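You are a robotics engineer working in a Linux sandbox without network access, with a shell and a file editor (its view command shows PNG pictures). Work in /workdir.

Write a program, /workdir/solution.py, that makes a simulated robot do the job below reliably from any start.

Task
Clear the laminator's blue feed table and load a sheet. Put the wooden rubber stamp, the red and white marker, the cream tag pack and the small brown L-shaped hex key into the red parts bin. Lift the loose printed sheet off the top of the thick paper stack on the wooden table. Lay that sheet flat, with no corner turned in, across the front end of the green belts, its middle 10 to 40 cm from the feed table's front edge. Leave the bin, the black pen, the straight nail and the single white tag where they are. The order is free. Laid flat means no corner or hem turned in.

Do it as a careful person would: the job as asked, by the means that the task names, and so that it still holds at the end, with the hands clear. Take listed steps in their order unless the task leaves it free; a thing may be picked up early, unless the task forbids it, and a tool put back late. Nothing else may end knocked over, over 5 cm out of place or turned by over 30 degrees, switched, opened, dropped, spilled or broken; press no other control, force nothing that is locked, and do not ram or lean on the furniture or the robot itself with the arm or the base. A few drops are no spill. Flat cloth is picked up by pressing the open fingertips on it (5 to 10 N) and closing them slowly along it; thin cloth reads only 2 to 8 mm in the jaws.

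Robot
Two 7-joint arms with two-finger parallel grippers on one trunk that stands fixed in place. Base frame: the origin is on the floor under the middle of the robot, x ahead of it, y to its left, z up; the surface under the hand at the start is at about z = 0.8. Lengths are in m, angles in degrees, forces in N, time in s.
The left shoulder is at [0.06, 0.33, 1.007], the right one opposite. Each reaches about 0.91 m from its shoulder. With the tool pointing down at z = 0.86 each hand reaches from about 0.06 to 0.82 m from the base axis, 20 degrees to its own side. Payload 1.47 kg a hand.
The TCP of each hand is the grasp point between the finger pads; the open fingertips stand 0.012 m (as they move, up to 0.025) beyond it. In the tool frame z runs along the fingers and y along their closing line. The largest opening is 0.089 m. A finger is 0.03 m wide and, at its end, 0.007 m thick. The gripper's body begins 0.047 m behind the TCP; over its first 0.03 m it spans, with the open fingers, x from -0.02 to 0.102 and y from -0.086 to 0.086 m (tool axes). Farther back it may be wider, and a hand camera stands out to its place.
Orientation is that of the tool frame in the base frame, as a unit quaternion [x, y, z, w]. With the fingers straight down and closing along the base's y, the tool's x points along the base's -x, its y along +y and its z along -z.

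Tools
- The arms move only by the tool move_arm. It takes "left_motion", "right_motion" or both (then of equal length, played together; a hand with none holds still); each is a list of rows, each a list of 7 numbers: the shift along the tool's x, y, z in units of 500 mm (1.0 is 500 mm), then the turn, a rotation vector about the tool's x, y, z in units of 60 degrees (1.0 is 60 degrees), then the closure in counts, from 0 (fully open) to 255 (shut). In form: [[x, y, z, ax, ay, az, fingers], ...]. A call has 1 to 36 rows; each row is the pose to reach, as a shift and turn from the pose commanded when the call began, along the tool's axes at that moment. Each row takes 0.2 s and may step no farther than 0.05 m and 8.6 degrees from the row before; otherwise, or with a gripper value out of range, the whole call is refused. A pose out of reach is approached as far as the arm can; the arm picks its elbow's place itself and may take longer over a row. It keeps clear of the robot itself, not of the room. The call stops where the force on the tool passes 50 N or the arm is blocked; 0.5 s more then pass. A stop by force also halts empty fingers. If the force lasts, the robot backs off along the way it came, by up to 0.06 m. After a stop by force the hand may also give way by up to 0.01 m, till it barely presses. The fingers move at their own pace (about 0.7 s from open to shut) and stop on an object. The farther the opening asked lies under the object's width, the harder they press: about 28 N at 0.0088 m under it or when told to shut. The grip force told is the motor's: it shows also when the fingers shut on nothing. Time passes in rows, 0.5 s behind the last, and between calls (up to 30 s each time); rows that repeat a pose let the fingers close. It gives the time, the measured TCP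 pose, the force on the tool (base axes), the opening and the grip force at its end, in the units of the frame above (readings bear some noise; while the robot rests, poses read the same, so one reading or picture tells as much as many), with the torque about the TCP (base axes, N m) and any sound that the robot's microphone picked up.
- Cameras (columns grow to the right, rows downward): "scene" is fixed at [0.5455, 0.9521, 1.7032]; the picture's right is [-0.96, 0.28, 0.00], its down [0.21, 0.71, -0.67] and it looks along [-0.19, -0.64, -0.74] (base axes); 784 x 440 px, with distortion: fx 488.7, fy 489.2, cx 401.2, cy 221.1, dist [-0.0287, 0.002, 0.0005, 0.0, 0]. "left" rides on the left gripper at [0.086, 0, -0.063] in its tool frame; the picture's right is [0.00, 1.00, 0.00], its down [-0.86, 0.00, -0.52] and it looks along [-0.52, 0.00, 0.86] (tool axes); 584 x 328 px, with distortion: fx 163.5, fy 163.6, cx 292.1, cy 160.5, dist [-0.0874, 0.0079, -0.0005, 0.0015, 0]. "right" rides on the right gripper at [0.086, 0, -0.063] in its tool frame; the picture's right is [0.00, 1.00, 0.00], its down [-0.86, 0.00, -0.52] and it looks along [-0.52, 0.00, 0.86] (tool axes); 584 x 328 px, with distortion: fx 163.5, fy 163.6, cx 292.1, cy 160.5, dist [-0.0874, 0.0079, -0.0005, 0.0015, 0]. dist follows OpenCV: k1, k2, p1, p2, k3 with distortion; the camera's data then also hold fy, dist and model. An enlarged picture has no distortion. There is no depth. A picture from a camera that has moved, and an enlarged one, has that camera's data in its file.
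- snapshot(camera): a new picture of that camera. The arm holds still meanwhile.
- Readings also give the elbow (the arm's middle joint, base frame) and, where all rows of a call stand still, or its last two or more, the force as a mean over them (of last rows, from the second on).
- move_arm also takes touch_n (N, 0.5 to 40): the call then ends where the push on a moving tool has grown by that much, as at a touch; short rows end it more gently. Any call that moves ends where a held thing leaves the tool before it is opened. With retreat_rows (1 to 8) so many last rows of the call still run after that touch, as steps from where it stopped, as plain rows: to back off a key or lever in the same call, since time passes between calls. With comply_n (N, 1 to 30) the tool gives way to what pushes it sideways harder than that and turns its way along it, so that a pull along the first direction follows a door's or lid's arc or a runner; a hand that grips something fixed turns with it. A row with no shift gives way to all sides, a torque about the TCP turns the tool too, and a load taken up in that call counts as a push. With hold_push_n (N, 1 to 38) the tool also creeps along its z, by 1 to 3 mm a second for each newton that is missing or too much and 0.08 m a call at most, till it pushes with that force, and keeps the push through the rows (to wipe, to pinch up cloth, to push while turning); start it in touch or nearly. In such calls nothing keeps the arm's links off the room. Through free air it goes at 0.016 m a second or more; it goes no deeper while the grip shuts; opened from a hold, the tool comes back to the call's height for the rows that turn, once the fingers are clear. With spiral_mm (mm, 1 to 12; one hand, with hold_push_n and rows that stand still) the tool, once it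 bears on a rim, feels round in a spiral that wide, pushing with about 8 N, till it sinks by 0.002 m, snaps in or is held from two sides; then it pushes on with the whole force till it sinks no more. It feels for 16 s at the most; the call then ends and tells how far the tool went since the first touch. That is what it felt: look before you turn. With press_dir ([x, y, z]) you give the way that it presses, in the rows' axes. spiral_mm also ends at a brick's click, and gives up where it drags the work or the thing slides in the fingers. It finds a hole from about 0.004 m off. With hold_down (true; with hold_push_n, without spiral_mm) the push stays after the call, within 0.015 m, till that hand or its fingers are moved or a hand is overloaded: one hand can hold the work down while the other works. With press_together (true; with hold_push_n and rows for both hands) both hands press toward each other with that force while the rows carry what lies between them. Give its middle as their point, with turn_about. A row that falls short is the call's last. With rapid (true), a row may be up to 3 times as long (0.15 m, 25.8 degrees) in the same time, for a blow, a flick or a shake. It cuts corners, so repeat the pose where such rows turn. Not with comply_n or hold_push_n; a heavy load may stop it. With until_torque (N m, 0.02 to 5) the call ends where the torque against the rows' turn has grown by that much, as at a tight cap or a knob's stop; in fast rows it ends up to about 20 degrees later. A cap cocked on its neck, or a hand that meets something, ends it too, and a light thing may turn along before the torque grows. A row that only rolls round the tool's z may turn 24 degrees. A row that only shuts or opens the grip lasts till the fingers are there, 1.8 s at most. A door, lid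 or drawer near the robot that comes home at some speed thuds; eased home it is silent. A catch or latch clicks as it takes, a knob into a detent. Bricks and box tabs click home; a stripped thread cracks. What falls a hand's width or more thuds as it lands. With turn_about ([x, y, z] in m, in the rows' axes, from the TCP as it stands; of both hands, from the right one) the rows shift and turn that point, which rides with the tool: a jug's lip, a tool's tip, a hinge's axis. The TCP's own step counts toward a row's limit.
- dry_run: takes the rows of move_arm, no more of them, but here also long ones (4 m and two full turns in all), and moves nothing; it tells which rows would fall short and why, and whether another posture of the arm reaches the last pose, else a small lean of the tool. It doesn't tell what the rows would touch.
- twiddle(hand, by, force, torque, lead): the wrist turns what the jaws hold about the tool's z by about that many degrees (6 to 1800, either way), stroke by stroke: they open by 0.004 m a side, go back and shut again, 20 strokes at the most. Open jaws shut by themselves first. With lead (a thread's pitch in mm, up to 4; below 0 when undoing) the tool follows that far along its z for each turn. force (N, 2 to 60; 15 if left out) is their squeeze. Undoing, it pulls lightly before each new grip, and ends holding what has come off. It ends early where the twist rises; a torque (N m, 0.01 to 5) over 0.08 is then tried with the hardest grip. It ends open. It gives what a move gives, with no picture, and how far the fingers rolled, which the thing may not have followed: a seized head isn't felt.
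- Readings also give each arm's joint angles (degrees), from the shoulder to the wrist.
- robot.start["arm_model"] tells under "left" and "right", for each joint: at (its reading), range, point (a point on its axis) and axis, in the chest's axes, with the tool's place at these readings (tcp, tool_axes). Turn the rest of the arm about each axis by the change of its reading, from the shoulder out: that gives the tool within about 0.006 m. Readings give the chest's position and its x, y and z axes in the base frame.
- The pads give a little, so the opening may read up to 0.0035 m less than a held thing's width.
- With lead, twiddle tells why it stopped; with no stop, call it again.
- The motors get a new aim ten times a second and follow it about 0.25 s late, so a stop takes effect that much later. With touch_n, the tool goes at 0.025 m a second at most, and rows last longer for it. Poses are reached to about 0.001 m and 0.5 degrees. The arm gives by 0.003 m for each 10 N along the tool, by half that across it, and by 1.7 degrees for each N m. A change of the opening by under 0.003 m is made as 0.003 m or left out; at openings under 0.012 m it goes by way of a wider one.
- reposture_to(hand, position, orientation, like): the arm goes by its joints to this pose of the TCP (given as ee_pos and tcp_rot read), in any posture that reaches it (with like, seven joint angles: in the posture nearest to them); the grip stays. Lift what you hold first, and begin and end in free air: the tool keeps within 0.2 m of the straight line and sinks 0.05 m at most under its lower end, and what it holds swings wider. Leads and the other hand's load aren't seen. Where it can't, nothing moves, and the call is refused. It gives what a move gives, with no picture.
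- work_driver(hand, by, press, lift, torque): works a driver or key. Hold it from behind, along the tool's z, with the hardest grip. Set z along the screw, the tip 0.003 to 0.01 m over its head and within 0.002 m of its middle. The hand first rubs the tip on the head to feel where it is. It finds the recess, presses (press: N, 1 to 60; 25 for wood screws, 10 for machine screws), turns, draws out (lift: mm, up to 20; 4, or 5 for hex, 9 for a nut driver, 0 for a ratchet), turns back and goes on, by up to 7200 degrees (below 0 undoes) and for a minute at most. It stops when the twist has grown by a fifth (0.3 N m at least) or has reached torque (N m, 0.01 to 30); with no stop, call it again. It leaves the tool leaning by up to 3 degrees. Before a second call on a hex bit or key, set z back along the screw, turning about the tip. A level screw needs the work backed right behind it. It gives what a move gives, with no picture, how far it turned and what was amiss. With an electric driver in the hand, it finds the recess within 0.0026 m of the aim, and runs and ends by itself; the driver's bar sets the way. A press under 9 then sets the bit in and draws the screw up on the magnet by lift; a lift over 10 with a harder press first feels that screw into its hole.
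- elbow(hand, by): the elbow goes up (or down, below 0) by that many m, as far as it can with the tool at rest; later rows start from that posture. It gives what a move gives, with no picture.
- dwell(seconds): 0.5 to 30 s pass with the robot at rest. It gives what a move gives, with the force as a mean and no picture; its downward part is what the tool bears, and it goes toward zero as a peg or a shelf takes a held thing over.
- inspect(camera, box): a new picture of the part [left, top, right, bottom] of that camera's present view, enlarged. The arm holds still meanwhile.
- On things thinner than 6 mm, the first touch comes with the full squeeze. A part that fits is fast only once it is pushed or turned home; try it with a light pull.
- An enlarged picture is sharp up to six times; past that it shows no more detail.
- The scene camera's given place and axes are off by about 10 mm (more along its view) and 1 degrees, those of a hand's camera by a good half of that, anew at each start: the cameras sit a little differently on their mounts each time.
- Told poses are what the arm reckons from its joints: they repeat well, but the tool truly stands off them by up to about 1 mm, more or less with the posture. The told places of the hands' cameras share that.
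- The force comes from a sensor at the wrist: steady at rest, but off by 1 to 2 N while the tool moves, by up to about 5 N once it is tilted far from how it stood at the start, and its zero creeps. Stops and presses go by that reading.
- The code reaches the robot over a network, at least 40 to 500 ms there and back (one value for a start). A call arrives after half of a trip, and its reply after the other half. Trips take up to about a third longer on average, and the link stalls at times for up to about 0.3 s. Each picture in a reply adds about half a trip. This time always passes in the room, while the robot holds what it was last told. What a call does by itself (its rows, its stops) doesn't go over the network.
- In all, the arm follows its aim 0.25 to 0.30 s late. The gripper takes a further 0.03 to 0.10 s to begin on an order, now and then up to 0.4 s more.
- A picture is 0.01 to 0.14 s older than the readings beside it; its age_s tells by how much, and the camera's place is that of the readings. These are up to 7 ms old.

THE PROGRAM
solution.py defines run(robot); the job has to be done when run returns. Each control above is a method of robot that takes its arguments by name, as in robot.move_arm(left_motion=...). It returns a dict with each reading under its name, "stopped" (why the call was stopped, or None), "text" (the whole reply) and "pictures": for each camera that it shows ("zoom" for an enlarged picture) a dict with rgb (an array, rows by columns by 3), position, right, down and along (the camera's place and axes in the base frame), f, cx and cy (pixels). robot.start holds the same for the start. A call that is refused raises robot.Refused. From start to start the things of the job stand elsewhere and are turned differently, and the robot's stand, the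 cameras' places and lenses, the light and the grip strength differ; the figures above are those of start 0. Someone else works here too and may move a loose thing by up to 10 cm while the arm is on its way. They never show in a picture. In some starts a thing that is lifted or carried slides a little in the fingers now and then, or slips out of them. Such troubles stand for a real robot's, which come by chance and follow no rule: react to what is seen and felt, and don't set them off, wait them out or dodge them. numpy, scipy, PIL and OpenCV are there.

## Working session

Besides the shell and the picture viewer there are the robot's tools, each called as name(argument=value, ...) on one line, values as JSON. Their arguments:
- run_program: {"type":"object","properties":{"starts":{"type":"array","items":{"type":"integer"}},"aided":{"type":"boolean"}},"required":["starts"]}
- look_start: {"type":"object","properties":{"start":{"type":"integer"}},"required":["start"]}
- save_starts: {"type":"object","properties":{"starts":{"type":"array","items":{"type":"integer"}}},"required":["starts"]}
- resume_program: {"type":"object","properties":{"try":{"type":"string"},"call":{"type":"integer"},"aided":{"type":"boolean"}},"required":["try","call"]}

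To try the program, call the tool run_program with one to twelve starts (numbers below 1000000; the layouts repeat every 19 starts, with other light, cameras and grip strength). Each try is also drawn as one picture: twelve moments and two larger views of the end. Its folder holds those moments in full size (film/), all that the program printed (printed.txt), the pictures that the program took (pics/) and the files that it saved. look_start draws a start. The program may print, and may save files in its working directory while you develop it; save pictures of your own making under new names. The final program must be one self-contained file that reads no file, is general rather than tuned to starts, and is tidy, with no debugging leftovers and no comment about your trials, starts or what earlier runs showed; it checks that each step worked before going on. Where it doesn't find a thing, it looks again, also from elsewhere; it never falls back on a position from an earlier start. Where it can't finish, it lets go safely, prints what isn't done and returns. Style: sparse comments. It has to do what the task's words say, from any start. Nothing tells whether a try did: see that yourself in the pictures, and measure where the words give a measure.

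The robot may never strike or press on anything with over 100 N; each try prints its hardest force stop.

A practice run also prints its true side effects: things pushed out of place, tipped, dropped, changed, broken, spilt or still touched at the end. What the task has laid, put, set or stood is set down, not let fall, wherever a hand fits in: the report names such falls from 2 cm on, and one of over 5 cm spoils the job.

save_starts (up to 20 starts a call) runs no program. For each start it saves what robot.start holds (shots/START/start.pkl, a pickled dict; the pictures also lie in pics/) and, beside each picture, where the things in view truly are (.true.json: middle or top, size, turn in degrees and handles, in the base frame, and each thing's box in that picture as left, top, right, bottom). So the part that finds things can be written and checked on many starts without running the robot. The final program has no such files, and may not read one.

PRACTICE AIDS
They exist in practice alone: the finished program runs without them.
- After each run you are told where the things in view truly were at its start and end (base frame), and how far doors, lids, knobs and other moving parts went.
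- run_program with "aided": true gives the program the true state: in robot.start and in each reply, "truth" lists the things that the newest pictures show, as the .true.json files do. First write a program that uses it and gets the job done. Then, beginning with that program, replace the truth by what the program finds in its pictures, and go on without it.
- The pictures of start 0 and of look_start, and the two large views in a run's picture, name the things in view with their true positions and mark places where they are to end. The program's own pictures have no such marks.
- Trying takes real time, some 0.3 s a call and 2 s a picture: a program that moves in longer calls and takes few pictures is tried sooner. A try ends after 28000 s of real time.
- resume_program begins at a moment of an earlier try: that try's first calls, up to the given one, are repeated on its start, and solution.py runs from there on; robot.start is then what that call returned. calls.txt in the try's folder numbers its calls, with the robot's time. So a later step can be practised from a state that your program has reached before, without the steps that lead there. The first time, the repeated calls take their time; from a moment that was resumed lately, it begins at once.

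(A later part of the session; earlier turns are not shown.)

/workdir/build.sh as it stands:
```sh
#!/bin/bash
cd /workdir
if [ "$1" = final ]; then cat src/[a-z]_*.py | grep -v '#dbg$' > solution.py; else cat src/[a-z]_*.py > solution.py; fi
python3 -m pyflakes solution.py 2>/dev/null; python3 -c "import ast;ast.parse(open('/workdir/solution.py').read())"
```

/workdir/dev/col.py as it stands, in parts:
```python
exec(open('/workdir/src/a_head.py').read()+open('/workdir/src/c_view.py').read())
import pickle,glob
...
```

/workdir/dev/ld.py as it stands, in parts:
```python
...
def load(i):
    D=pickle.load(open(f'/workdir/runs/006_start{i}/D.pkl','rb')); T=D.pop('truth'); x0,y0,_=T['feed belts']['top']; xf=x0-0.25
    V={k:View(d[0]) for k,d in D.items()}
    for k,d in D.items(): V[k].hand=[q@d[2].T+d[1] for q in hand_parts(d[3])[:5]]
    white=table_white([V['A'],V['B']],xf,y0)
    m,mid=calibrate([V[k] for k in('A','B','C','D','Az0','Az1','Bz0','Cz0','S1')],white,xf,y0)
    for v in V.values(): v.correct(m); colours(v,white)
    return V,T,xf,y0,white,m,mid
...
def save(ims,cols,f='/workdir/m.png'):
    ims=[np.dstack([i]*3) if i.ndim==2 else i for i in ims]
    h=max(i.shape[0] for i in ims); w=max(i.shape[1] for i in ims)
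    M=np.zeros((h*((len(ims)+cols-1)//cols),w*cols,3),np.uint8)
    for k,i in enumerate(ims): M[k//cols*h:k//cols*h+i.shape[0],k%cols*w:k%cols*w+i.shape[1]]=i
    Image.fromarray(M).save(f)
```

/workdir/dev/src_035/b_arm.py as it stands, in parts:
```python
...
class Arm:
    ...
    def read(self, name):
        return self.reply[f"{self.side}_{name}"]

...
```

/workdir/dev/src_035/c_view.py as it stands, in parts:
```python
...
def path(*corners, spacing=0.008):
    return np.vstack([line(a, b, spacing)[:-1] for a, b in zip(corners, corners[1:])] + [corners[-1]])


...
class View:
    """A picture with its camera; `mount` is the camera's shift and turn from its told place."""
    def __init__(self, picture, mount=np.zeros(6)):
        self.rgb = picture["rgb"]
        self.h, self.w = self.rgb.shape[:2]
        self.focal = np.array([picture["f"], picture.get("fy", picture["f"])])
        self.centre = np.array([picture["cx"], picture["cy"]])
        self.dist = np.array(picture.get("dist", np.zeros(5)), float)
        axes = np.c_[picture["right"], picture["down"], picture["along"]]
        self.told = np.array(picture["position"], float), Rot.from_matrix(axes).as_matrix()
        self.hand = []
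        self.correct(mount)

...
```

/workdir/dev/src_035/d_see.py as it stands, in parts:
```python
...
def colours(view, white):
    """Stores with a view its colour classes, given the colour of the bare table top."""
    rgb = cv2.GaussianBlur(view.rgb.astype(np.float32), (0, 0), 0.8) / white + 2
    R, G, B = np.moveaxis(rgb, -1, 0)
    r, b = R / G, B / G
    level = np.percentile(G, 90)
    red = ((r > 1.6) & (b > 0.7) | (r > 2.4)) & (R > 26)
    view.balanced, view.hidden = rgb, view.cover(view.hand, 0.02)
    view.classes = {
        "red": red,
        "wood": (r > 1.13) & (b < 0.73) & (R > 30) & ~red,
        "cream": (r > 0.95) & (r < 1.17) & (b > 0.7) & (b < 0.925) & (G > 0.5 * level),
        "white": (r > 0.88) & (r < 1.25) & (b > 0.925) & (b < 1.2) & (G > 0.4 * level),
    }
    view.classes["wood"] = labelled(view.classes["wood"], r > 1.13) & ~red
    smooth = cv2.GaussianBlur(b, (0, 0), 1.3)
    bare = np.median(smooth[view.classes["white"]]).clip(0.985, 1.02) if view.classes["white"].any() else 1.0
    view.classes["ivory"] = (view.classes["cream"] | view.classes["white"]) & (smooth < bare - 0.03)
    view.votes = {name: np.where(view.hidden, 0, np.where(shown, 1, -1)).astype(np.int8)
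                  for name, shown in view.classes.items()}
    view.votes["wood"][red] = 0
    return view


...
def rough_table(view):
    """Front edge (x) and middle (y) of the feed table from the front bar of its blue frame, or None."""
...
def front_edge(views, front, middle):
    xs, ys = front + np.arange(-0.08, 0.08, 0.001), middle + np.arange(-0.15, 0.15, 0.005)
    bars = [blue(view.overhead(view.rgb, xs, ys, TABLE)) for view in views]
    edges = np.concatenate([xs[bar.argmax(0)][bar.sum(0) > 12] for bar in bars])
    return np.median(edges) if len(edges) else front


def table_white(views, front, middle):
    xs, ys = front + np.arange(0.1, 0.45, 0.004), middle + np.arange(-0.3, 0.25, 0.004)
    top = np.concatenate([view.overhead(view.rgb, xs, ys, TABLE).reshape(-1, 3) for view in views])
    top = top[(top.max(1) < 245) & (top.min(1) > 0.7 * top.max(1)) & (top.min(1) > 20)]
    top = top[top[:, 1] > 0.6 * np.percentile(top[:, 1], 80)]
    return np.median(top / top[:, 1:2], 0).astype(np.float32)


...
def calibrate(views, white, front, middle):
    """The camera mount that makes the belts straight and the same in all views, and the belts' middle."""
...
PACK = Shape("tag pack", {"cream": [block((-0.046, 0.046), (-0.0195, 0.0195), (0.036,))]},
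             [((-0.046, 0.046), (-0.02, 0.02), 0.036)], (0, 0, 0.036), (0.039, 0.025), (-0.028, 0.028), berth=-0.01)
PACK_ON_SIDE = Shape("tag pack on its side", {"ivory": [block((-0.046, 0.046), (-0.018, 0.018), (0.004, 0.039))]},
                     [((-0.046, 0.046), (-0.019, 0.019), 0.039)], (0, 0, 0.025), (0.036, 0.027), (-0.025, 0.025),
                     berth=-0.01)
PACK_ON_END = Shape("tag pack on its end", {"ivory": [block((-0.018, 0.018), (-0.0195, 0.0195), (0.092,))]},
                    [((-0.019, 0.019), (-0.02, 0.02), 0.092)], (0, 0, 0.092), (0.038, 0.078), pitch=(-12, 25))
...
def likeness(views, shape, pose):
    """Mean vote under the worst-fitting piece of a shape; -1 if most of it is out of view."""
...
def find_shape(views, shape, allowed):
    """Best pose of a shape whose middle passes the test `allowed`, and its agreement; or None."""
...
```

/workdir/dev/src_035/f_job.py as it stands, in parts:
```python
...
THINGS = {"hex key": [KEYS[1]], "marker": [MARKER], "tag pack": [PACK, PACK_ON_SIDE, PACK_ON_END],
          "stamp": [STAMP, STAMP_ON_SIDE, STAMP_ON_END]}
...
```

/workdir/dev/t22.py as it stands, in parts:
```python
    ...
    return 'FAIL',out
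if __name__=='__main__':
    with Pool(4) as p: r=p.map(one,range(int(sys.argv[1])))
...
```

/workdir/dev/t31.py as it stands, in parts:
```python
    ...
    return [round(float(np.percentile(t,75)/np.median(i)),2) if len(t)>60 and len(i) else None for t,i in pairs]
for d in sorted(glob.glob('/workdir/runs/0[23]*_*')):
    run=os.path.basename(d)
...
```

View /workdir/m.png

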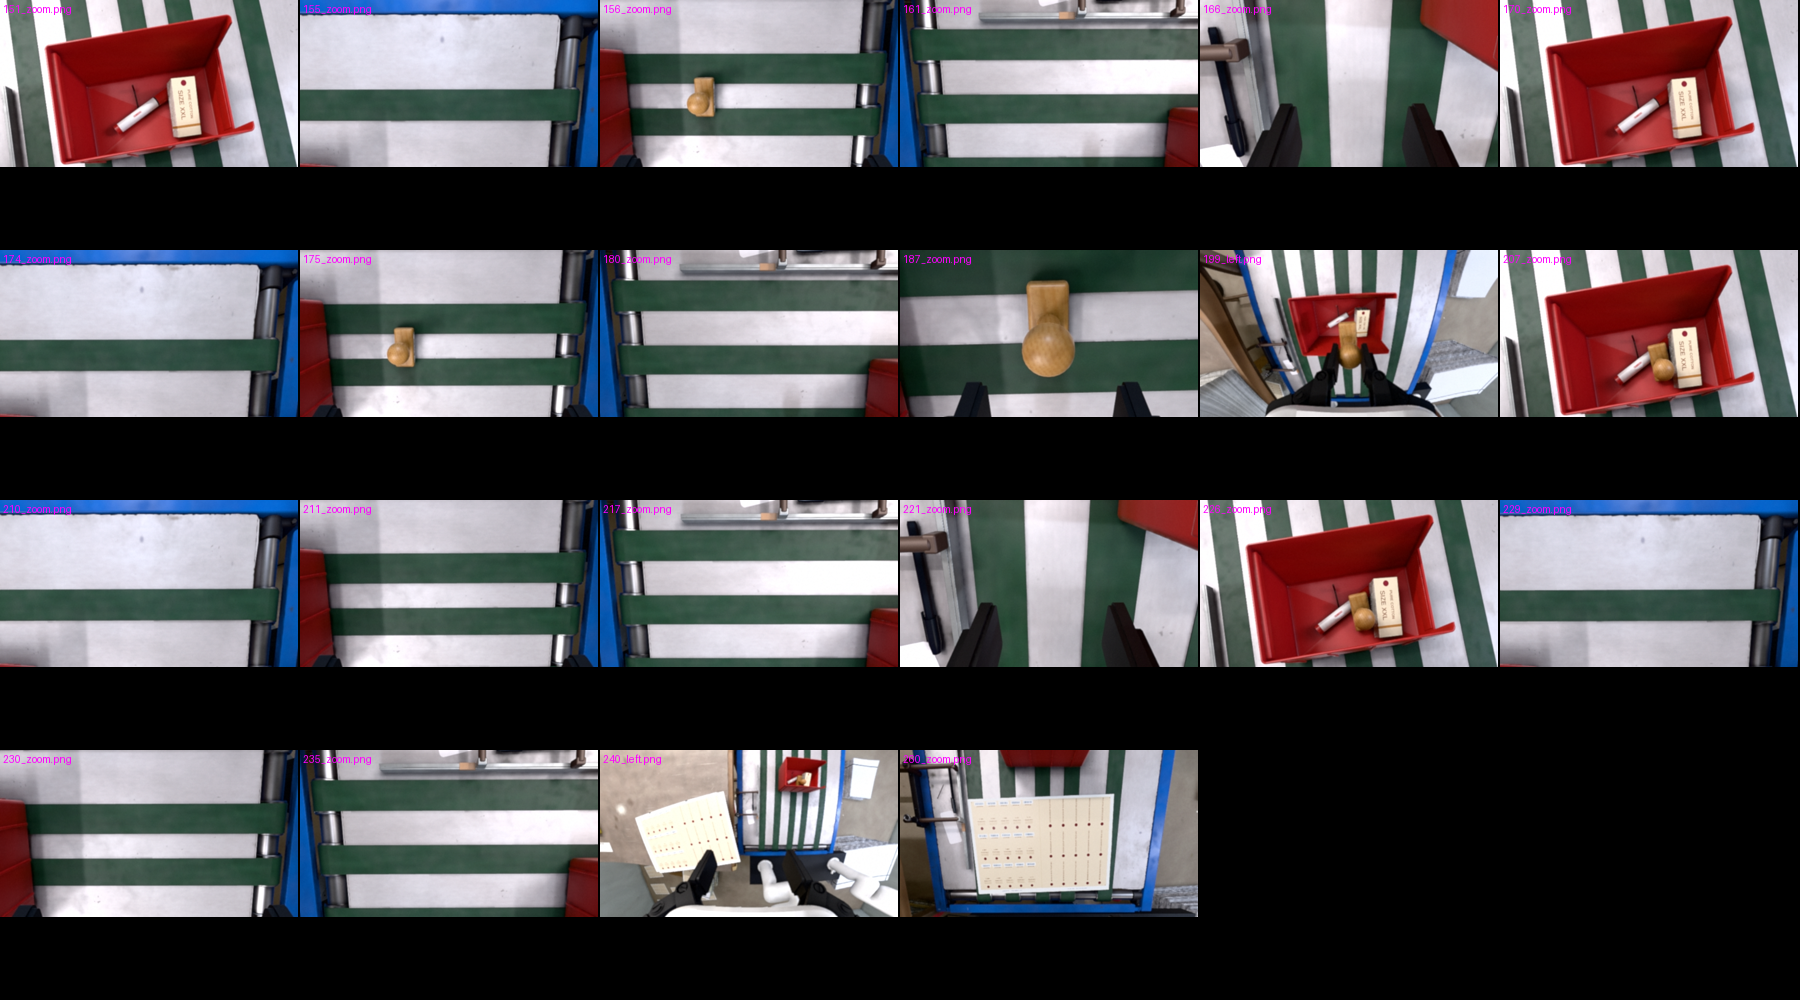

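```bash
cd /workdir && cat dev/ld.py; cat > dev/ld4.py <<'EOF'
exec(open('/workdir/dev/ld.py').read())
import glob,os,re
np.set_printoptions(precision=3,suppress=True,linewidth=200)
def raw(run,name):
    d=json.load(open(f'/workdir/runs/{run}/pics/{name}.json')); d['rgb']=np.array(Image.open(f'/workdir/runs/{run}/pics/{name}.png').convert('RGB')); return d
def names(run): return [os.path.basename(p)[:-4] for p in sorted(glob.glob(f'/workdir/runs/{run}/pics/*.png'))]
def recal(run):
    N=names(run); k=next(i for i,n in enumerate(N) if 'zoom' in n)
    views=[View(raw(run,n)) for n in N[k-6:k]]
    found=rough_table(View(raw(run,'000_left'))) or rough_table(View(raw(run,'000_right'))) or rough_table(View(raw(run,N[k-7])))
    white=table_white(views,*found); mount,middle=calibrate(views,white,*found)
    front=front_edge([views[1],views[-1]],found[0],middle)
    return front,middle,mount,white
EOF
cat > dev/t33.py <<'EOF'
exec(open('/workdir/dev/ld4.py').read())
run='036_start234'
f,m,mount,white=recal(run); print(f,m,mount,white)
out=[]
for group in (('155_zoom','156_zoom','161_zoom'),('210_zoom','211_zoom','217_zoom'),('121_zoom','122_zoom','128_zoom')):
    vs=[colours(View(raw(run,n),mount),white) for n in group]
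    for sh in THINGS['tag pack']:
        r=find_shape(vs,sh,lambda p:p[0]<0.65 and abs(p[1]-m)<0.245)
        print(group[0],sh.name,r,r and likeness(vs,sh,r[0]))
    row=[]
    for v in vs:
        im=v.rgb.copy()//2; im[v.classes['ivory']]=(0,255,255); im[v.classes['cream']]=(255,255,0)
        row.append(cv2.resize(im,(584,328)))
        iv=v.rgb[v.classes['ivory']]
        if len(iv): print('   ivory raw',len(iv),np.percentile(iv,[10,50,90],axis=0).ravel())
    out.append(np.hstack(row))
Image.fromarray(np.vstack(out)).save('/workdir/m.png')
EOF
python3 dev/t33.py
```

```text
exec(''.join(open(f'/workdir/src/{n}.py').read() for n in('a_head','c_view','d_see','d_sheet')))
import pickle,glob,time,json
from PIL import Image
np.set_printoptions(precision=1,suppress=True,linewidth=220)
def load(i):
    D=pickle.load(open(f'/workdir/runs/006_start{i}/D.pkl','rb')); T=D.pop('truth'); x0,y0,_=T['feed belts']['top']; xf=x0-0.25
    V={k:View(d[0]) for k,d in D.items()}
    for k,d in D.items(): V[k].hand=[q@d[2].T+d[1] for q in hand_parts(d[3])[:5]]
    white=table_white([V['A'],V['B']],xf,y0)
    m,mid=calibrate([V[k] for k in('A','B','C','D','Az0','Az1','Bz0','Cz0','S1')],white,xf,y0)
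    for v in V.values(): v.correct(m); colours(v,white)
    return V,T,xf,y0,white,m,mid
def tpose(T,n): return np.r_[T[n]['centre'][:2],TABLE,T[n]['yaw']]
def draw(v,shape,pose,img=None,k=3,col=(255,255,0)):
    if img is None: img=cv2.resize(v.rgb,None,fx=k,fy=k,interpolation=cv2.INTER_CUBIC)
    for ps in shape.parts.values():
        for p in ps:
            uv=(v.project(placed(p,pose))+0.5)*k-0.5
            cv2.polylines(img,[cv2.convexHull(np.round(uv).astype(np.int32))],True,col,1)
    return img
def classimg(v):
    c=v.classes; o=np.zeros((v.h,v.w,3),np.uint8)+60
    for n,col in dict(white=(220,220,220),cream=(255,240,150),wood=(170,110,40),red=(255,0,0)).items(): o[c[n]]=col
    o[v.hidden]=o[v.hidden]//2+np.array([0,0,100],np.uint8)
    return o
def save(ims,cols,f='/workdir/m.png'):
    ims=[np.dstack([i]*3) if i.ndim==2 else i for i in ims]
    h=max(i.shape[0] for i in ims); w=max(i.shape[1] for i in ims)
    M=np.zeros((h*((len(ims)+cols-1)//cols),w*cols,3),np.uint8)
    for k,i in enumerate(ims): M[k//cols*h:k//cols*h+i.shape[0],k%cols*w:k%cols*w+i.shape[1]]=i
    Image.fromarray(M).save(f)
0.18700000000000006 0.16570067256053683 [ 0.     0.002  0.002 -0.001  0.     0.002] [1.019 1.    1.042]Traceback (most recent call last):
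  File "/workdir/dev/t33.py", line 7, in <module>
    for sh in THINGS['tag pack']:
              ^^^^^^
NameError: name 'THINGS' is not defined
```

View /workdir/m.png

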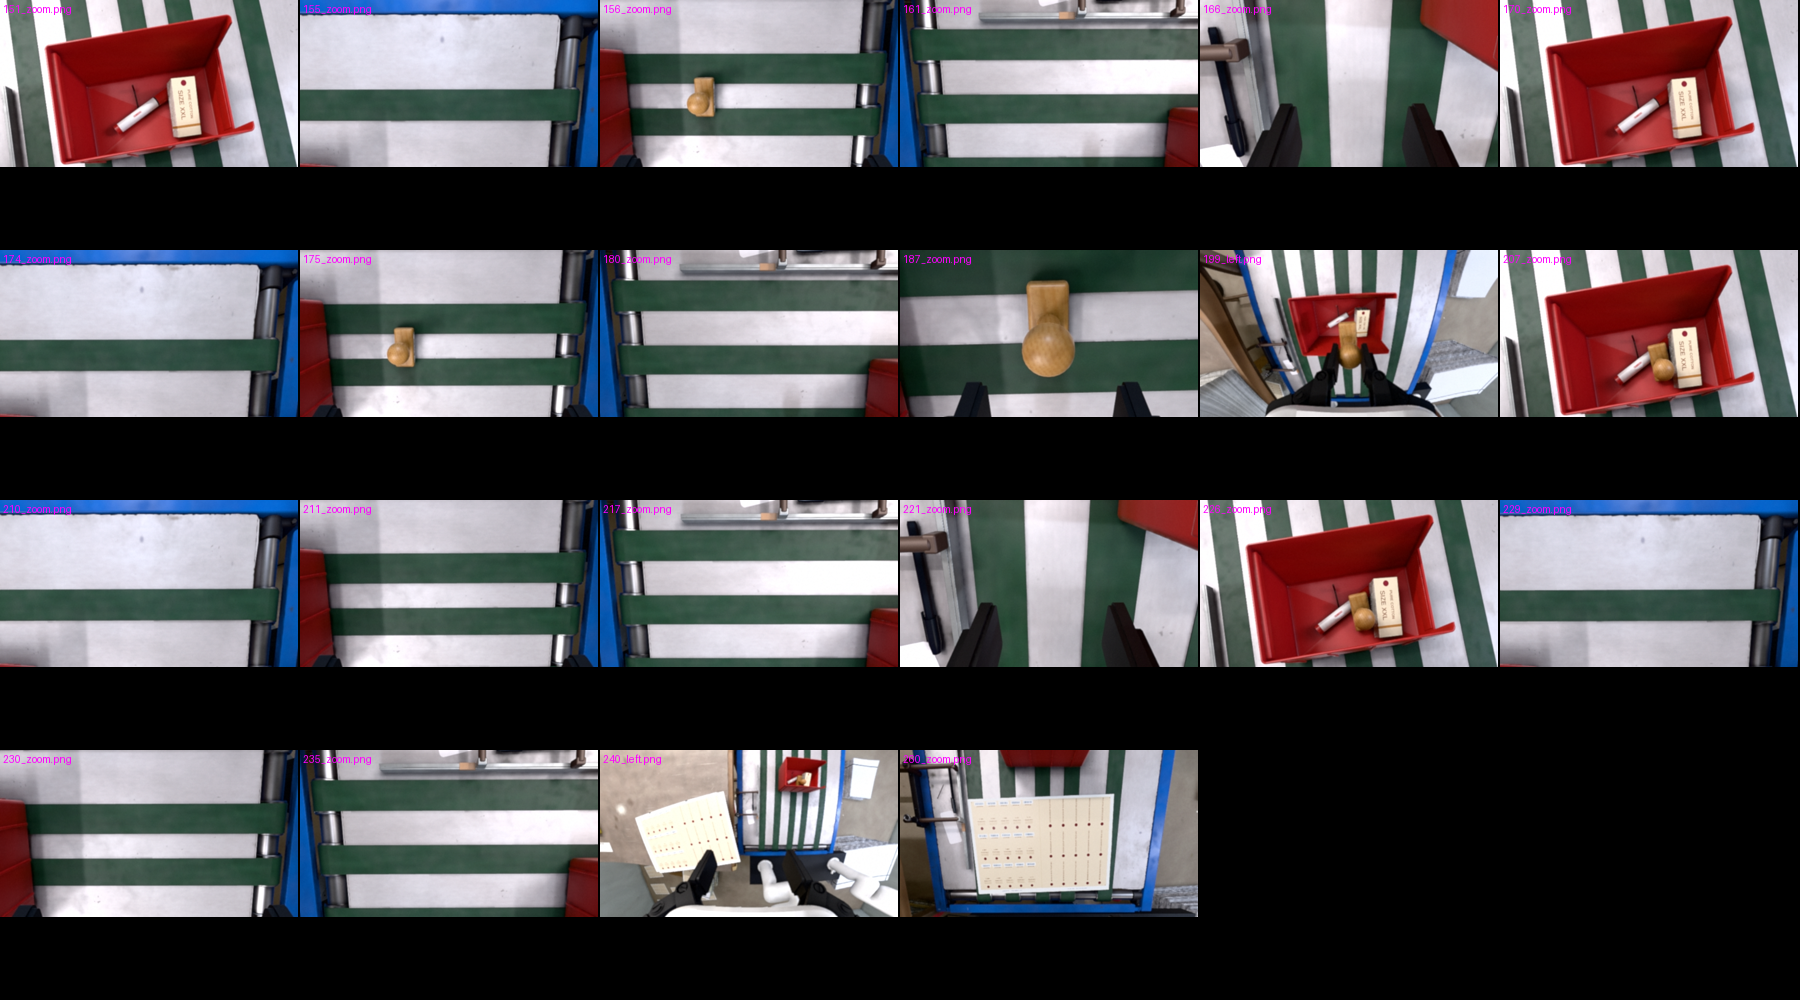

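```bash
cd /workdir && sed -i "s/THINGS\['tag pack'\]/(PACK,PACK_ON_SIDE,PACK_ON_END)/; s/(584,328)/(438,246)/" dev/t33.py && python3 dev/t33.py
```

```text
0.18700000000000006 0.16570067256053683 [ 0.     0.002  0.002 -0.001  0.     0.002] [1.019 1.    1.042]
155_zoom tag pack None None
155_zoom tag pack on its side (array([   0.611,    0.329,    0.801, -180.   ]), 1017.2) 0.37129507957366037
155_zoom tag pack on its end (array([  0.594,   0.326,   0.801, -62.704]), 640.0) 0.4437049362174154
   ivory raw 1752 [112. 119. 120. 136. 139. 141. 172. 171. 177.]
   ivory raw 6181 [102. 109. 106. 253. 252. 253. 255. 255. 255.]
   ivory raw 9903 [105. 111. 109. 254. 254. 254. 255. 255. 255.]
210_zoom tag pack None None
210_zoom tag pack on its side (array([   0.607,    0.328,    0.801, -180.   ]), 2729.2000000000003) 0.988124547429399
210_zoom tag pack on its end (array([  0.561,   0.321,   0.801, -89.876]), 1434.0) 0.9906051395413098
   ivory raw 1869 [104.  112.8 112.  137.  140.  143.  177.  176.  182. ]
   ivory raw 5177 [ 95. 104. 102. 164. 165. 168. 255. 255. 255.]
   ivory raw 16735 [134. 137. 137. 255. 255. 255. 255. 255. 255.]
121_zoom tag pack (array([  0.321,   0.222,   0.801, -91.018]), 7267.0) 0.8794626648916858
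121_zoom tag pack on its side (array([  0.32 ,   0.22 ,   0.801, -90.562]), 3514.8) 0.8270117647058823
121_zoom tag pack on its end (array([  0.554,   0.32 ,   0.801, -86.938]), 1336.4) 0.9350685698292751
   ivory raw 1842 [101.  109.  109.  137.  140.  142.5 172.  175.  181. ]
   ivory raw 7091 [ 99. 105. 103. 179. 172. 165. 249. 234. 205.]
   ivory raw 22646 [146. 143. 141. 255. 255. 254. 255. 255. 255.]
```

```bash
cd /workdir && grep -h "^table" runs/0[23]*/log.txt | sed 's/.*\] *\[/[/' | sort | awk '{print}' | tr -d '[]' | awk '{print $1,$3}' | sort -k2 -n | awk 'NR<4||NR%12==0{print} END{print}'; nproc; cat > dev/t34.py <<'EOF'
exec(open('/workdir/dev/ld4.py').read())
from multiprocessing import Pool
src=open('/workdir/src/c_view.py').read()
new=src.replace('''    r, b = R / G, B / G
''','''    clipped = ndi.uniform_filter(view.rgb[..., 2], 3) > 248         # glare: these pixels tell nothing of a tint
    r, b = R / G, np.where(clipped, 1, B / G)
''').replace('''    view.votes["wood"][red] = 0
''','''    view.votes["wood"][red] = 0
    view.votes["cream"][clipped] = view.votes["ivory"][clipped] = 0
''')
G2=dict(globals()); exec(new,G2); colours2=G2['colours']
def one(run):
    try: f,m,mount,white=recal(run)
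    except Exception as e: return [run+' recal '+repr(e)]
    N=[n for n in names(run) if 'zoom' in n]; P=[json.load(open(f'/workdir/runs/{run}/pics/{n}.json'))['position'] for n in N]
    surv=[abs(p[2]-1.209)<0.004 for p in P]; out=[]; i=0
    while i+2<len(N):
        if all(surv[i:i+3]):
            res=[]
            for col in(colours,colours2):
                vs=[col(View(raw(run,n),mount),white) for n in N[i:i+3]]
                al=lambda p:p[0]>f+0.02 and -0.37<p[1]-m<0.245 and (abs(p[0]-f-0.54)>0.075 or abs(p[1]-m)>0.118)
                r=[(sh.name[8:],*x) for sh in(PACK,PACK_ON_SIDE,PACK_ON_END) if (x:=find_shape(vs,sh,al))]
                r=max(r,key=lambda t:t[2],default=None)
                res.append(r and (r[0],tuple(np.round(r[1][[0,1]],3).tolist()),int(r[2])))
            a,b=res
            same=(a is None and b is None) or (a and b and a[0]==b[0] and np.hypot(*np.subtract(a[1],b[1]))<0.002)
            out.append(('same' if same else 'DIFF',run,N[i],white.round(2).tolist(),a,b)); i+=3
        else: i+=1
    return out
if __name__=='__main__':
    runs=[os.path.basename(d) for d in sorted(glob.glob('/workdir/runs/0[23]*_*')) if os.path.basename(d)>='026' and os.path.isdir(d+'/pics')]
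    with Pool() as p: R=[x for r in p.map(one,runs,1) for x in r]
    print(len(runs),len(R))
    for x in R:
        if x[0]!='same' or (x[5] and x[5][0]): print(x)
EOF
time python3 dev/t34.py
```

```text
1.1073 0.9375
1.082 0.9476
1.0821 0.9476
1.0118 0.9738
1.0654 0.9894
1.0325 0.9963
1.0894 1.006
1.008 1.0297
1.0273 1.0546
1.0003 1.0781
2
81 663
('same', '027_start19', '188_zoom', [1.0399999618530273, 1.0, 0.9800000190734863], (' on its side', (0.587, 0.139), 2299), (' on its side', (0.587, 0.139), 2299))
('same', '027_start26', '292_zoom', [1.0299999713897705, 1.0, 1.0499999523162842], (' on its end', (0.619, 0.158), 729), (' on its end', (0.619, 0.158), 729))
('same', '027_start26', '325_zoom', [1.0299999713897705, 1.0, 1.0499999523162842], (' on its end', (0.62, 0.16), 791), (' on its end', (0.62, 0.16), 791))
('same', '027_start26', '341_zoom', [1.0299999713897705, 1.0, 1.0499999523162842], (' on its end', (0.62, 0.161), 863), (' on its end', (0.62, 0.161), 863))
('same', '027_start26', '357_zoom', [1.0299999713897705, 1.0, 1.0499999523162842], (' on its end', (0.62, 0.162), 845), (' on its end', (0.62, 0.162), 845))
('same', '027_start26', '374_zoom', [1.0299999713897705, 1.0, 1.0499999523162842], (' on its end', (0.619, 0.162), 854), (' on its end', (0.619, 0.162), 854))
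('same', '027_start26', '390_zoom', [1.0299999713897705, 1.0, 1.0499999523162842], (' on its end', (0.619, 0.162), 814), (' on its end', (0.619, 0.162), 814))
('same', '027_start26', '405_zoom', [1.0299999713897705, 1.0, 1.0499999523162842], (' on its end', (0.619, 0.162), 863), (' on its end', (0.619, 0.162), 863))
('same', '027_start26', '421_zoom', [1.0299999713897705, 1.0, 1.0499999523162842], (' on its end', (0.619, 0.163), 840), (' on its end', (0.619, 0.163), 840))
('same', '027_start26', '437_zoom', [1.0299999713897705, 1.0, 1.0499999523162842], (' on its end', (0.619, 0.161), 832), (' on its end', (0.619, 0.161), 832))
('same', '027_start26', '453_zoom', [1.0299999713897705, 1.0, 1.0499999523162842], (' on its end', (0.619, 0.163), 881), (' on its end', (0.619, 0.163), 881))
('same', '027_start26', '468_zoom', [1.0299999713897705, 1.0, 1.0499999523162842], (' on its end', (0.619, 0.162), 864), (' on its end', (0.619, 0.162), 864))
('same', '027_start26', '484_zoom', [1.0299999713897705, 1.0, 1.0499999523162842], (' on its end', (0.618, 0.165), 887), (' on its end', (0.618, 0.165), 887))
('same', '027_start26', '500_zoom', [1.0299999713897705, 1.0, 1.0499999523162842], (' on its end', (0.618, 0.169), 864), (' on its end', (0.618, 0.169), 864))
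('same', '027_start26', '515_zoom', [1.0299999713897705, 1.0, 1.0499999523162842], (' on its end', (0.618, 0.165), 897), (' on its end', (0.618, 0.165), 897))
('same', '027_start26', '531_zoom', [1.0299999713897705, 1.0, 1.0499999523162842], (' on its end', (0.619, 0.164), 908), (' on its end', (0.619, 0.164), 908))
('same', '027_start26', '546_zoom', [1.0299999713897705, 1.0, 1.0499999523162842], (' on its end', (0.618, 0.163), 866), (' on its end', (0.618, 0.163), 866))
('same', '027_start26', '562_zoom', [1.0299999713897705, 1.0, 1.0499999523162842], (' on its end', (0.618, 0.163), 913), (' on its end', (0.618, 0.163), 913))
('same', '027_start26', '578_zoom', [1.0299999713897705, 1.0, 1.0499999523162842], (' on its end', (0.617, 0.168), 898), (' on its end', (0.617, 0.168), 898))
('same', '027_start26', '593_zoom', [1.0299999713897705, 1.0, 1.0499999523162842], (' on its end', (0.618, 0.163), 863), (' on its end', (0.618, 0.163), 863))
('same', '027_start26', '609_zoom', [1.0299999713897705, 1.0, 1.0499999523162842], (' on its end', (0.618, 0.164), 881), (' on its end', (0.618, 0.164), 881))
('same', '027_start26', '624_zoom', [1.0299999713897705, 1.0, 1.0499999523162842], (' on its end', (0.619, 0.169), 904), (' on its end', (0.619, 0.169), 904))
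('same', '027_start26', '640_zoom', [1.0299999713897705, 1.0, 1.0499999523162842], (' on its end', (0.622, 0.164), 822), (' on its end', (0.622, 0.164), 822))
('same', '027_start26', '656_zoom', [1.0299999713897705, 1.0, 1.0499999523162842], (' on its end', (0.623, 0.169), 868), (' on its end', (0.623, 0.169), 868))
('same', '027_start26', '672_zoom', [1.0299999713897705, 1.0, 1.0499999523162842], (' on its end', (0.623, 0.169), 836), (' on its end', (0.623, 0.169), 836))
('same', '027_start26', '687_zoom', [1.0299999713897705, 1.0, 1.0499999523162842], (' on its end', (0.624, 0.166), 827), (' on its end', (0.624, 0.166), 827))
('same', '027_start26', '703_zoom', [1.0299999713897705, 1.0, 1.0499999523162842], (' on its end', (0.624, 0.165), 829), (' on its end', (0.624, 0.165), 829))
('same', '027_start26', '718_zoom', [1.0299999713897705, 1.0, 1.0499999523162842], (' on its end', (0.626, 0.163), 778), (' on its end', (0.626, 0.163), 778))
('same', '027_start26', '733_zoom', [1.0299999713897705, 1.0, 1.0499999523162842], (' on its end', (0.626, 0.163), 762), (' on its end', (0.626, 0.163), 762))
('same', '027_start26', '749_zoom', [1.0299999713897705, 1.0, 1.0499999523162842], (' on its end', (0.626, 0.165), 746), (' on its end', (0.626, 0.165), 746))
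('same', '027_start26', '765_zoom', [1.0299999713897705, 1.0, 1.0499999523162842], (' on its end', (0.626, 0.164), 751), (' on its end', (0.626, 0.164), 751))
('same', '027_start26', '781_zoom', [1.0299999713897705, 1.0, 1.0499999523162842], (' on its end', (0.628, 0.164), 691), (' on its end', (0.628, 0.164), 691))
('same', '027_start26', '796_zoom', [1.0299999713897705, 1.0, 1.0499999523162842], (' on its end', (0.628, 0.164), 668), (' on its end', (0.628, 0.164), 668))
('same', '027_start26', '811_zoom', [1.0299999713897705, 1.0, 1.0499999523162842], (' on its end', (0.629, 0.166), 691), (' on its end', (0.629, 0.166), 691))
('same', '027_start26', '827_zoom', [1.0299999713897705, 1.0, 1.0499999523162842], (' on its end', (0.63, 0.165), 622), (' on its end', (0.63, 0.165), 622))
('same', '027_start26', '842_zoom', [1.0299999713897705, 1.0, 1.0499999523162842], (' on its end', (0.631, 0.164), 618), (' on its end', (0.631, 0.164), 618))
('same', '027_start26', '857_zoom', [1.0299999713897705, 1.0, 1.0499999523162842], (' on its end', (0.631, 0.164), 586), (' on its end', (0.631, 0.164), 586))
('same', '027_start32', '185_zoom', [1.0700000524520874, 1.0, 1.0], (' on its side', (0.582, 0.067), 1433), (' on its side', (0.582, 0.067), 1433))
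('same', '027_start33', '163_zoom', [1.0199999809265137, 1.0, 1.0499999523162842], (' on its side', (0.569, 0.207), 3852), (' on its side', (0.569, 0.207), 3852))
('same', '027_start36', '187_zoom', [1.0299999713897705, 1.0, 1.0299999713897705], (' on its end', (0.625, 0.215), 1148), (' on its end', (0.625, 0.215), 1148))
('same', '027_start36', '212_zoom', [1.0299999713897705, 1.0, 1.0299999713897705], (' on its side', (0.584, 0.171), 3604), (' on its side', (0.584, 0.171), 3604))
('same', '031_start19', '176_zoom', [1.0399999618530273, 1.0, 0.9800000190734863], (' on its side', (0.566, 0.094), 2207), (' on its side', (0.566, 0.094), 2207))
('same', '031_start20', '137_zoom', [1.0299999713897705, 1.0, 0.9900000095367432], (' on its side', (0.52, 0.207), 2008), (' on its side', (0.52, 0.207), 2008))
('same', '031_start32', '133_zoom', [1.0700000524520874, 1.0, 1.0], (' on its end', (0.637, 0.131), 391), (' on its end', (0.637, 0.131), 391))
('same', '031_start33', '152_zoom', [1.0199999809265137, 1.0, 1.0499999523162842], (' on its side', (0.549, 0.225), 3414), (' on its side', (0.549, 0.225), 3414))
('same', '032_start32', '029_zoom', [1.0700000524520874, 1.0, 0.9900000095367432], (' on its end', (0.509, 0.13), 1218), (' on its end', (0.509, 0.13), 1218))
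('same', '032_start32', '147_zoom', [1.0700000524520874, 1.0, 0.9900000095367432], (' on its end', (0.664, 0.113), 755), (' on its end', (0.664, 0.113), 755))
('same', '032_start32', '172_zoom', [1.0700000524520874, 1.0, 0.9900000095367432], (' on its end', (0.666, 0.112), 781), (' on its end', (0.666, 0.112), 781))
('same', '033_start184', '144_zoom', [0.9900000095367432, 1.0, 1.0499999523162842], (' on its end', (0.579, 0.082), 449), (' on its end', (0.579, 0.082), 449))
('same', '034_start32', '023_zoom', [1.0700000524520874, 1.0, 1.0], (' on its end', (0.48, 0.086), 658), (' on its end', (0.48, 0.086), 658))
('same', '036_start233', '146_zoom', [0.949999988079071, 1.0, 1.0399999618530273], (' on its side', (0.571, 0.167), 1886), (' on its side', (0.571, 0.167), 1886))
('same', '036_start234', '155_zoom', [1.0199999809265137, 1.0, 1.0399999618530273], (' on its side', (0.611, 0.329), 1017), (' on its side', (0.611, 0.329), 1017))
('same', '036_start234', '210_zoom', [1.0199999809265137, 1.0, 1.0399999618530273], (' on its side', (0.607, 0.328), 2729), (' on its side', (0.607, 0.328), 2729))
real	4m46.959s
user	9m22.942s
sys	0m3.428s
```

```bash
cd /workdir && grep -n "def colours" src/*.py; grep -n "r, b = R / G" src/*.py
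```

```text
src/d_see.py:10:def colours(view, white):
src/d_see.py:14:    r, b = R / G, B / G
```

```bash
cd /workdir && sed -i "s#src=open('/workdir/src/c_view.py').read()#src=open('/workdir/src/d_see.py').read()#; s#^G2=dict#assert new.count('clipped')==4\nG2=dict#" dev/t34.py && sed -i "s#if x\[0\]!='same' or (x\[5\] and x\[5\]\[0\]): print(x)#if x[0]!='same' or (x[5] and x[5][0] and '027_start26' not in x[1]): print(x[:3],x[4:])#" dev/t34.py && time python3 dev/t34.py
```

```text
81 663
('same', '027_start19', '188_zoom') ((' on its side', (0.587, 0.139), 2299), (' on its side', (0.587, 0.139), 2299))
('same', '027_start32', '185_zoom') ((' on its side', (0.582, 0.067), 1433), (' on its side', (0.582, 0.067), 1446))
('same', '027_start33', '163_zoom') ((' on its side', (0.569, 0.207), 3852), (' on its side', (0.569, 0.207), 3852))
('same', '027_start36', '187_zoom') ((' on its end', (0.625, 0.215), 1148), (' on its end', (0.625, 0.215), 1148))
('same', '027_start36', '212_zoom') ((' on its side', (0.584, 0.171), 3604), (' on its side', (0.584, 0.171), 3604))
('same', '031_start19', '176_zoom') ((' on its side', (0.566, 0.094), 2207), (' on its side', (0.566, 0.094), 2207))
('same', '031_start20', '137_zoom') ((' on its side', (0.52, 0.207), 2008), (' on its side', (0.52, 0.207), 2008))
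('DIFF', '031_start32', '133_zoom') ((' on its end', (0.637, 0.131), 391), (' on its end', (0.639, 0.13), 555))
('same', '031_start33', '152_zoom') ((' on its side', (0.549, 0.225), 3414), (' on its side', (0.549, 0.225), 3414))
('same', '032_start32', '029_zoom') ((' on its end', (0.509, 0.13), 1218), (' on its end', (0.509, 0.13), 1218))
('same', '032_start32', '147_zoom') ((' on its end', (0.664, 0.113), 755), (' on its end', (0.664, 0.113), 769))
('same', '032_start32', '172_zoom') ((' on its end', (0.666, 0.112), 781), (' on its end', (0.666, 0.112), 781))
('DIFF', '033_start184', '144_zoom') ((' on its end', (0.579, 0.082), 449), None)
('same', '034_start32', '023_zoom') ((' on its end', (0.48, 0.086), 658), (' on its end', (0.48, 0.086), 658))
('same', '036_start233', '146_zoom') ((' on its side', (0.571, 0.167), 1886), (' on its side', (0.571, 0.167), 1886))
('DIFF', '036_start234', '155_zoom') ((' on its side', (0.611, 0.329), 1017), None)
('DIFF', '036_start234', '210_zoom') ((' on its side', (0.607, 0.328), 2729), None)
real	4m42.419s
user	9m15.023s
sys	0m2.887s
```

```bash
cd /workdir && grep -v -E "^\s+(stage|rep|stand)" runs/033_start184/log.txt | cut -c1-210 | sed -n 1,60p | grep -n -i -E "pack|Trying" | cut -c1-230; cat > dev/t35.py <<'EOF'
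exec(open('/workdir/dev/t34.py').read().split('def one')[0])
run='033_start184'; f,m,mount,white=recal(run)
N=[n for n in names(run) if 'zoom' in n]; i=N.index('144_zoom'); print(N[i:i+5])
rows=[]
for col in (None,colours,colours2):
    row=[]
    for n in N[i:i+4]:
        v=(col or colours)(View(raw(run,n),mount),white); im=v.rgb.copy()
        if col: im//=2; im[v.votes['ivory']>0]=(0,255,255); im[v.votes['cream']>0]=(255,255,0); im[v.votes['ivory']==0]=(255,0,255)
        row.append(cv2.resize(im,(400,225)))
    rows.append(np.hstack(row))
Image.fromarray(np.vstack(rows)).save('/workdir/m.png')
EOF
python3 dev/t35.py
```

```text
3:survey {'stamp': ('stamp', array([  0.5227,   0.2166,   0.801 , -29.5448])), 'tag pack': ('tag pack', array([   0.4931,    0.1252,    0.801 , -164.2633])), 'marker': ('marker', array([  0.5555,  -0.0871,   0.80
18:survey {'stamp': ('stamp', array([  0.5233,   0.216 ,   0.801 , 150.4552])), 'tag pack': ('tag pack', array([   0.4928,    0.125 ,    0.801 , -164.8861])), 'marker': ('marker', array([  0.555 ,  -0.0873,   0.80
30:survey {'stamp': ('stamp', array([  0.5226,   0.2175,   0.801 , -29.5448])), 'tag pack': ('tag pack', array([   0.493 ,    0.1243,    0.801 , -164.8861]))}
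31:plan tag pack [164.  25. -26.   5.  26. 137.   1.  -1.  18.] [18.  6. 12.  8.  5.] 180 0.057
32:close tag pack [-0.2    -0.5438 -0.     -0.6228] 
40:   in bin tag pack [  0.7491   0.0619   0.8262 106.9832] [  0.7842   0.0869   0.8262 137.4793]
54:survey {'tag pack': ('tag pack on its end', array([ 0.5791,  0.0817,  0.801 , -1.7161]))}
55:plan tag pack on its end [ 22.  19.   0. -31.  23.   0.  -0.  -0.   6.] [47. 11. 14. 17. 13.] 0 0.056
56:close tag pack None 
57:Trying again: the tag pack is no longer where it lay.
59:   in bin tag pack [  0.749    0.0617   0.8262 106.866 ] [  0.7486   0.0619   0.8262 106.9832]
['144_zoom', '145_zoom', '148_zoom', '151_zoom', '155_zoom']
```

View /workdir/m.png

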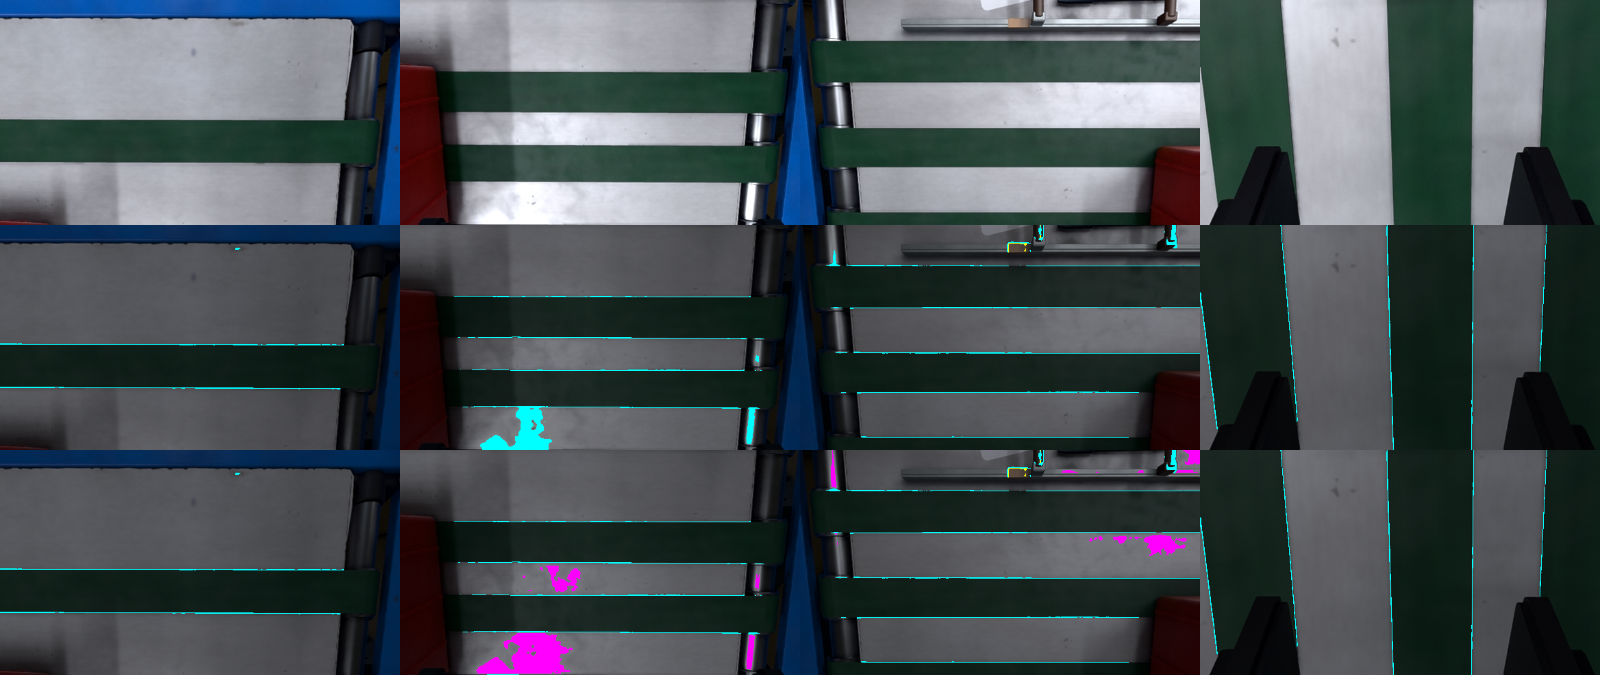

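```bash
cd /workdir && python3 - <<'EOF'
p='src/d_see.py'; s=open(p).read()
s=s.replace('''    r, b = R / G, B / G
''','''    clipped = ndi.uniform_filter(view.rgb[..., 2], 3) > 248         # glare tells nothing of a tint
    r, b = R / G, np.where(clipped, 1, B / G)
''').replace('''    view.votes["wood"][red] = 0
''','''    view.votes["wood"][red] = view.votes["cream"][clipped] = view.votes["ivory"][clipped] = 0
''')
assert s.count('clipped')==4
open(p,'w').write(s)
EOF
./build.sh final; awk 'length>120' solution.py; md5sum solution.py; cp solution.py dev/solution_037.py; sed -n 176,186p runs/036_start227/calls.txt | cut -c1-200
```

```text
59c167b6ad9650bccd91bb8eb70c07b5  solution.py
176 347.5 s reposture_to
177 349.6 s reposture_to
178 351.7 s move_arm
179 355.6 s move_arm
180 358.1 s move_arm
181 359.9 s move_arm
182 365.2 s move_arm
183 368.8 s move_arm
184 376.9 s move_arm
185 379.0 s move_arm
186 381.2 s move_arm
```

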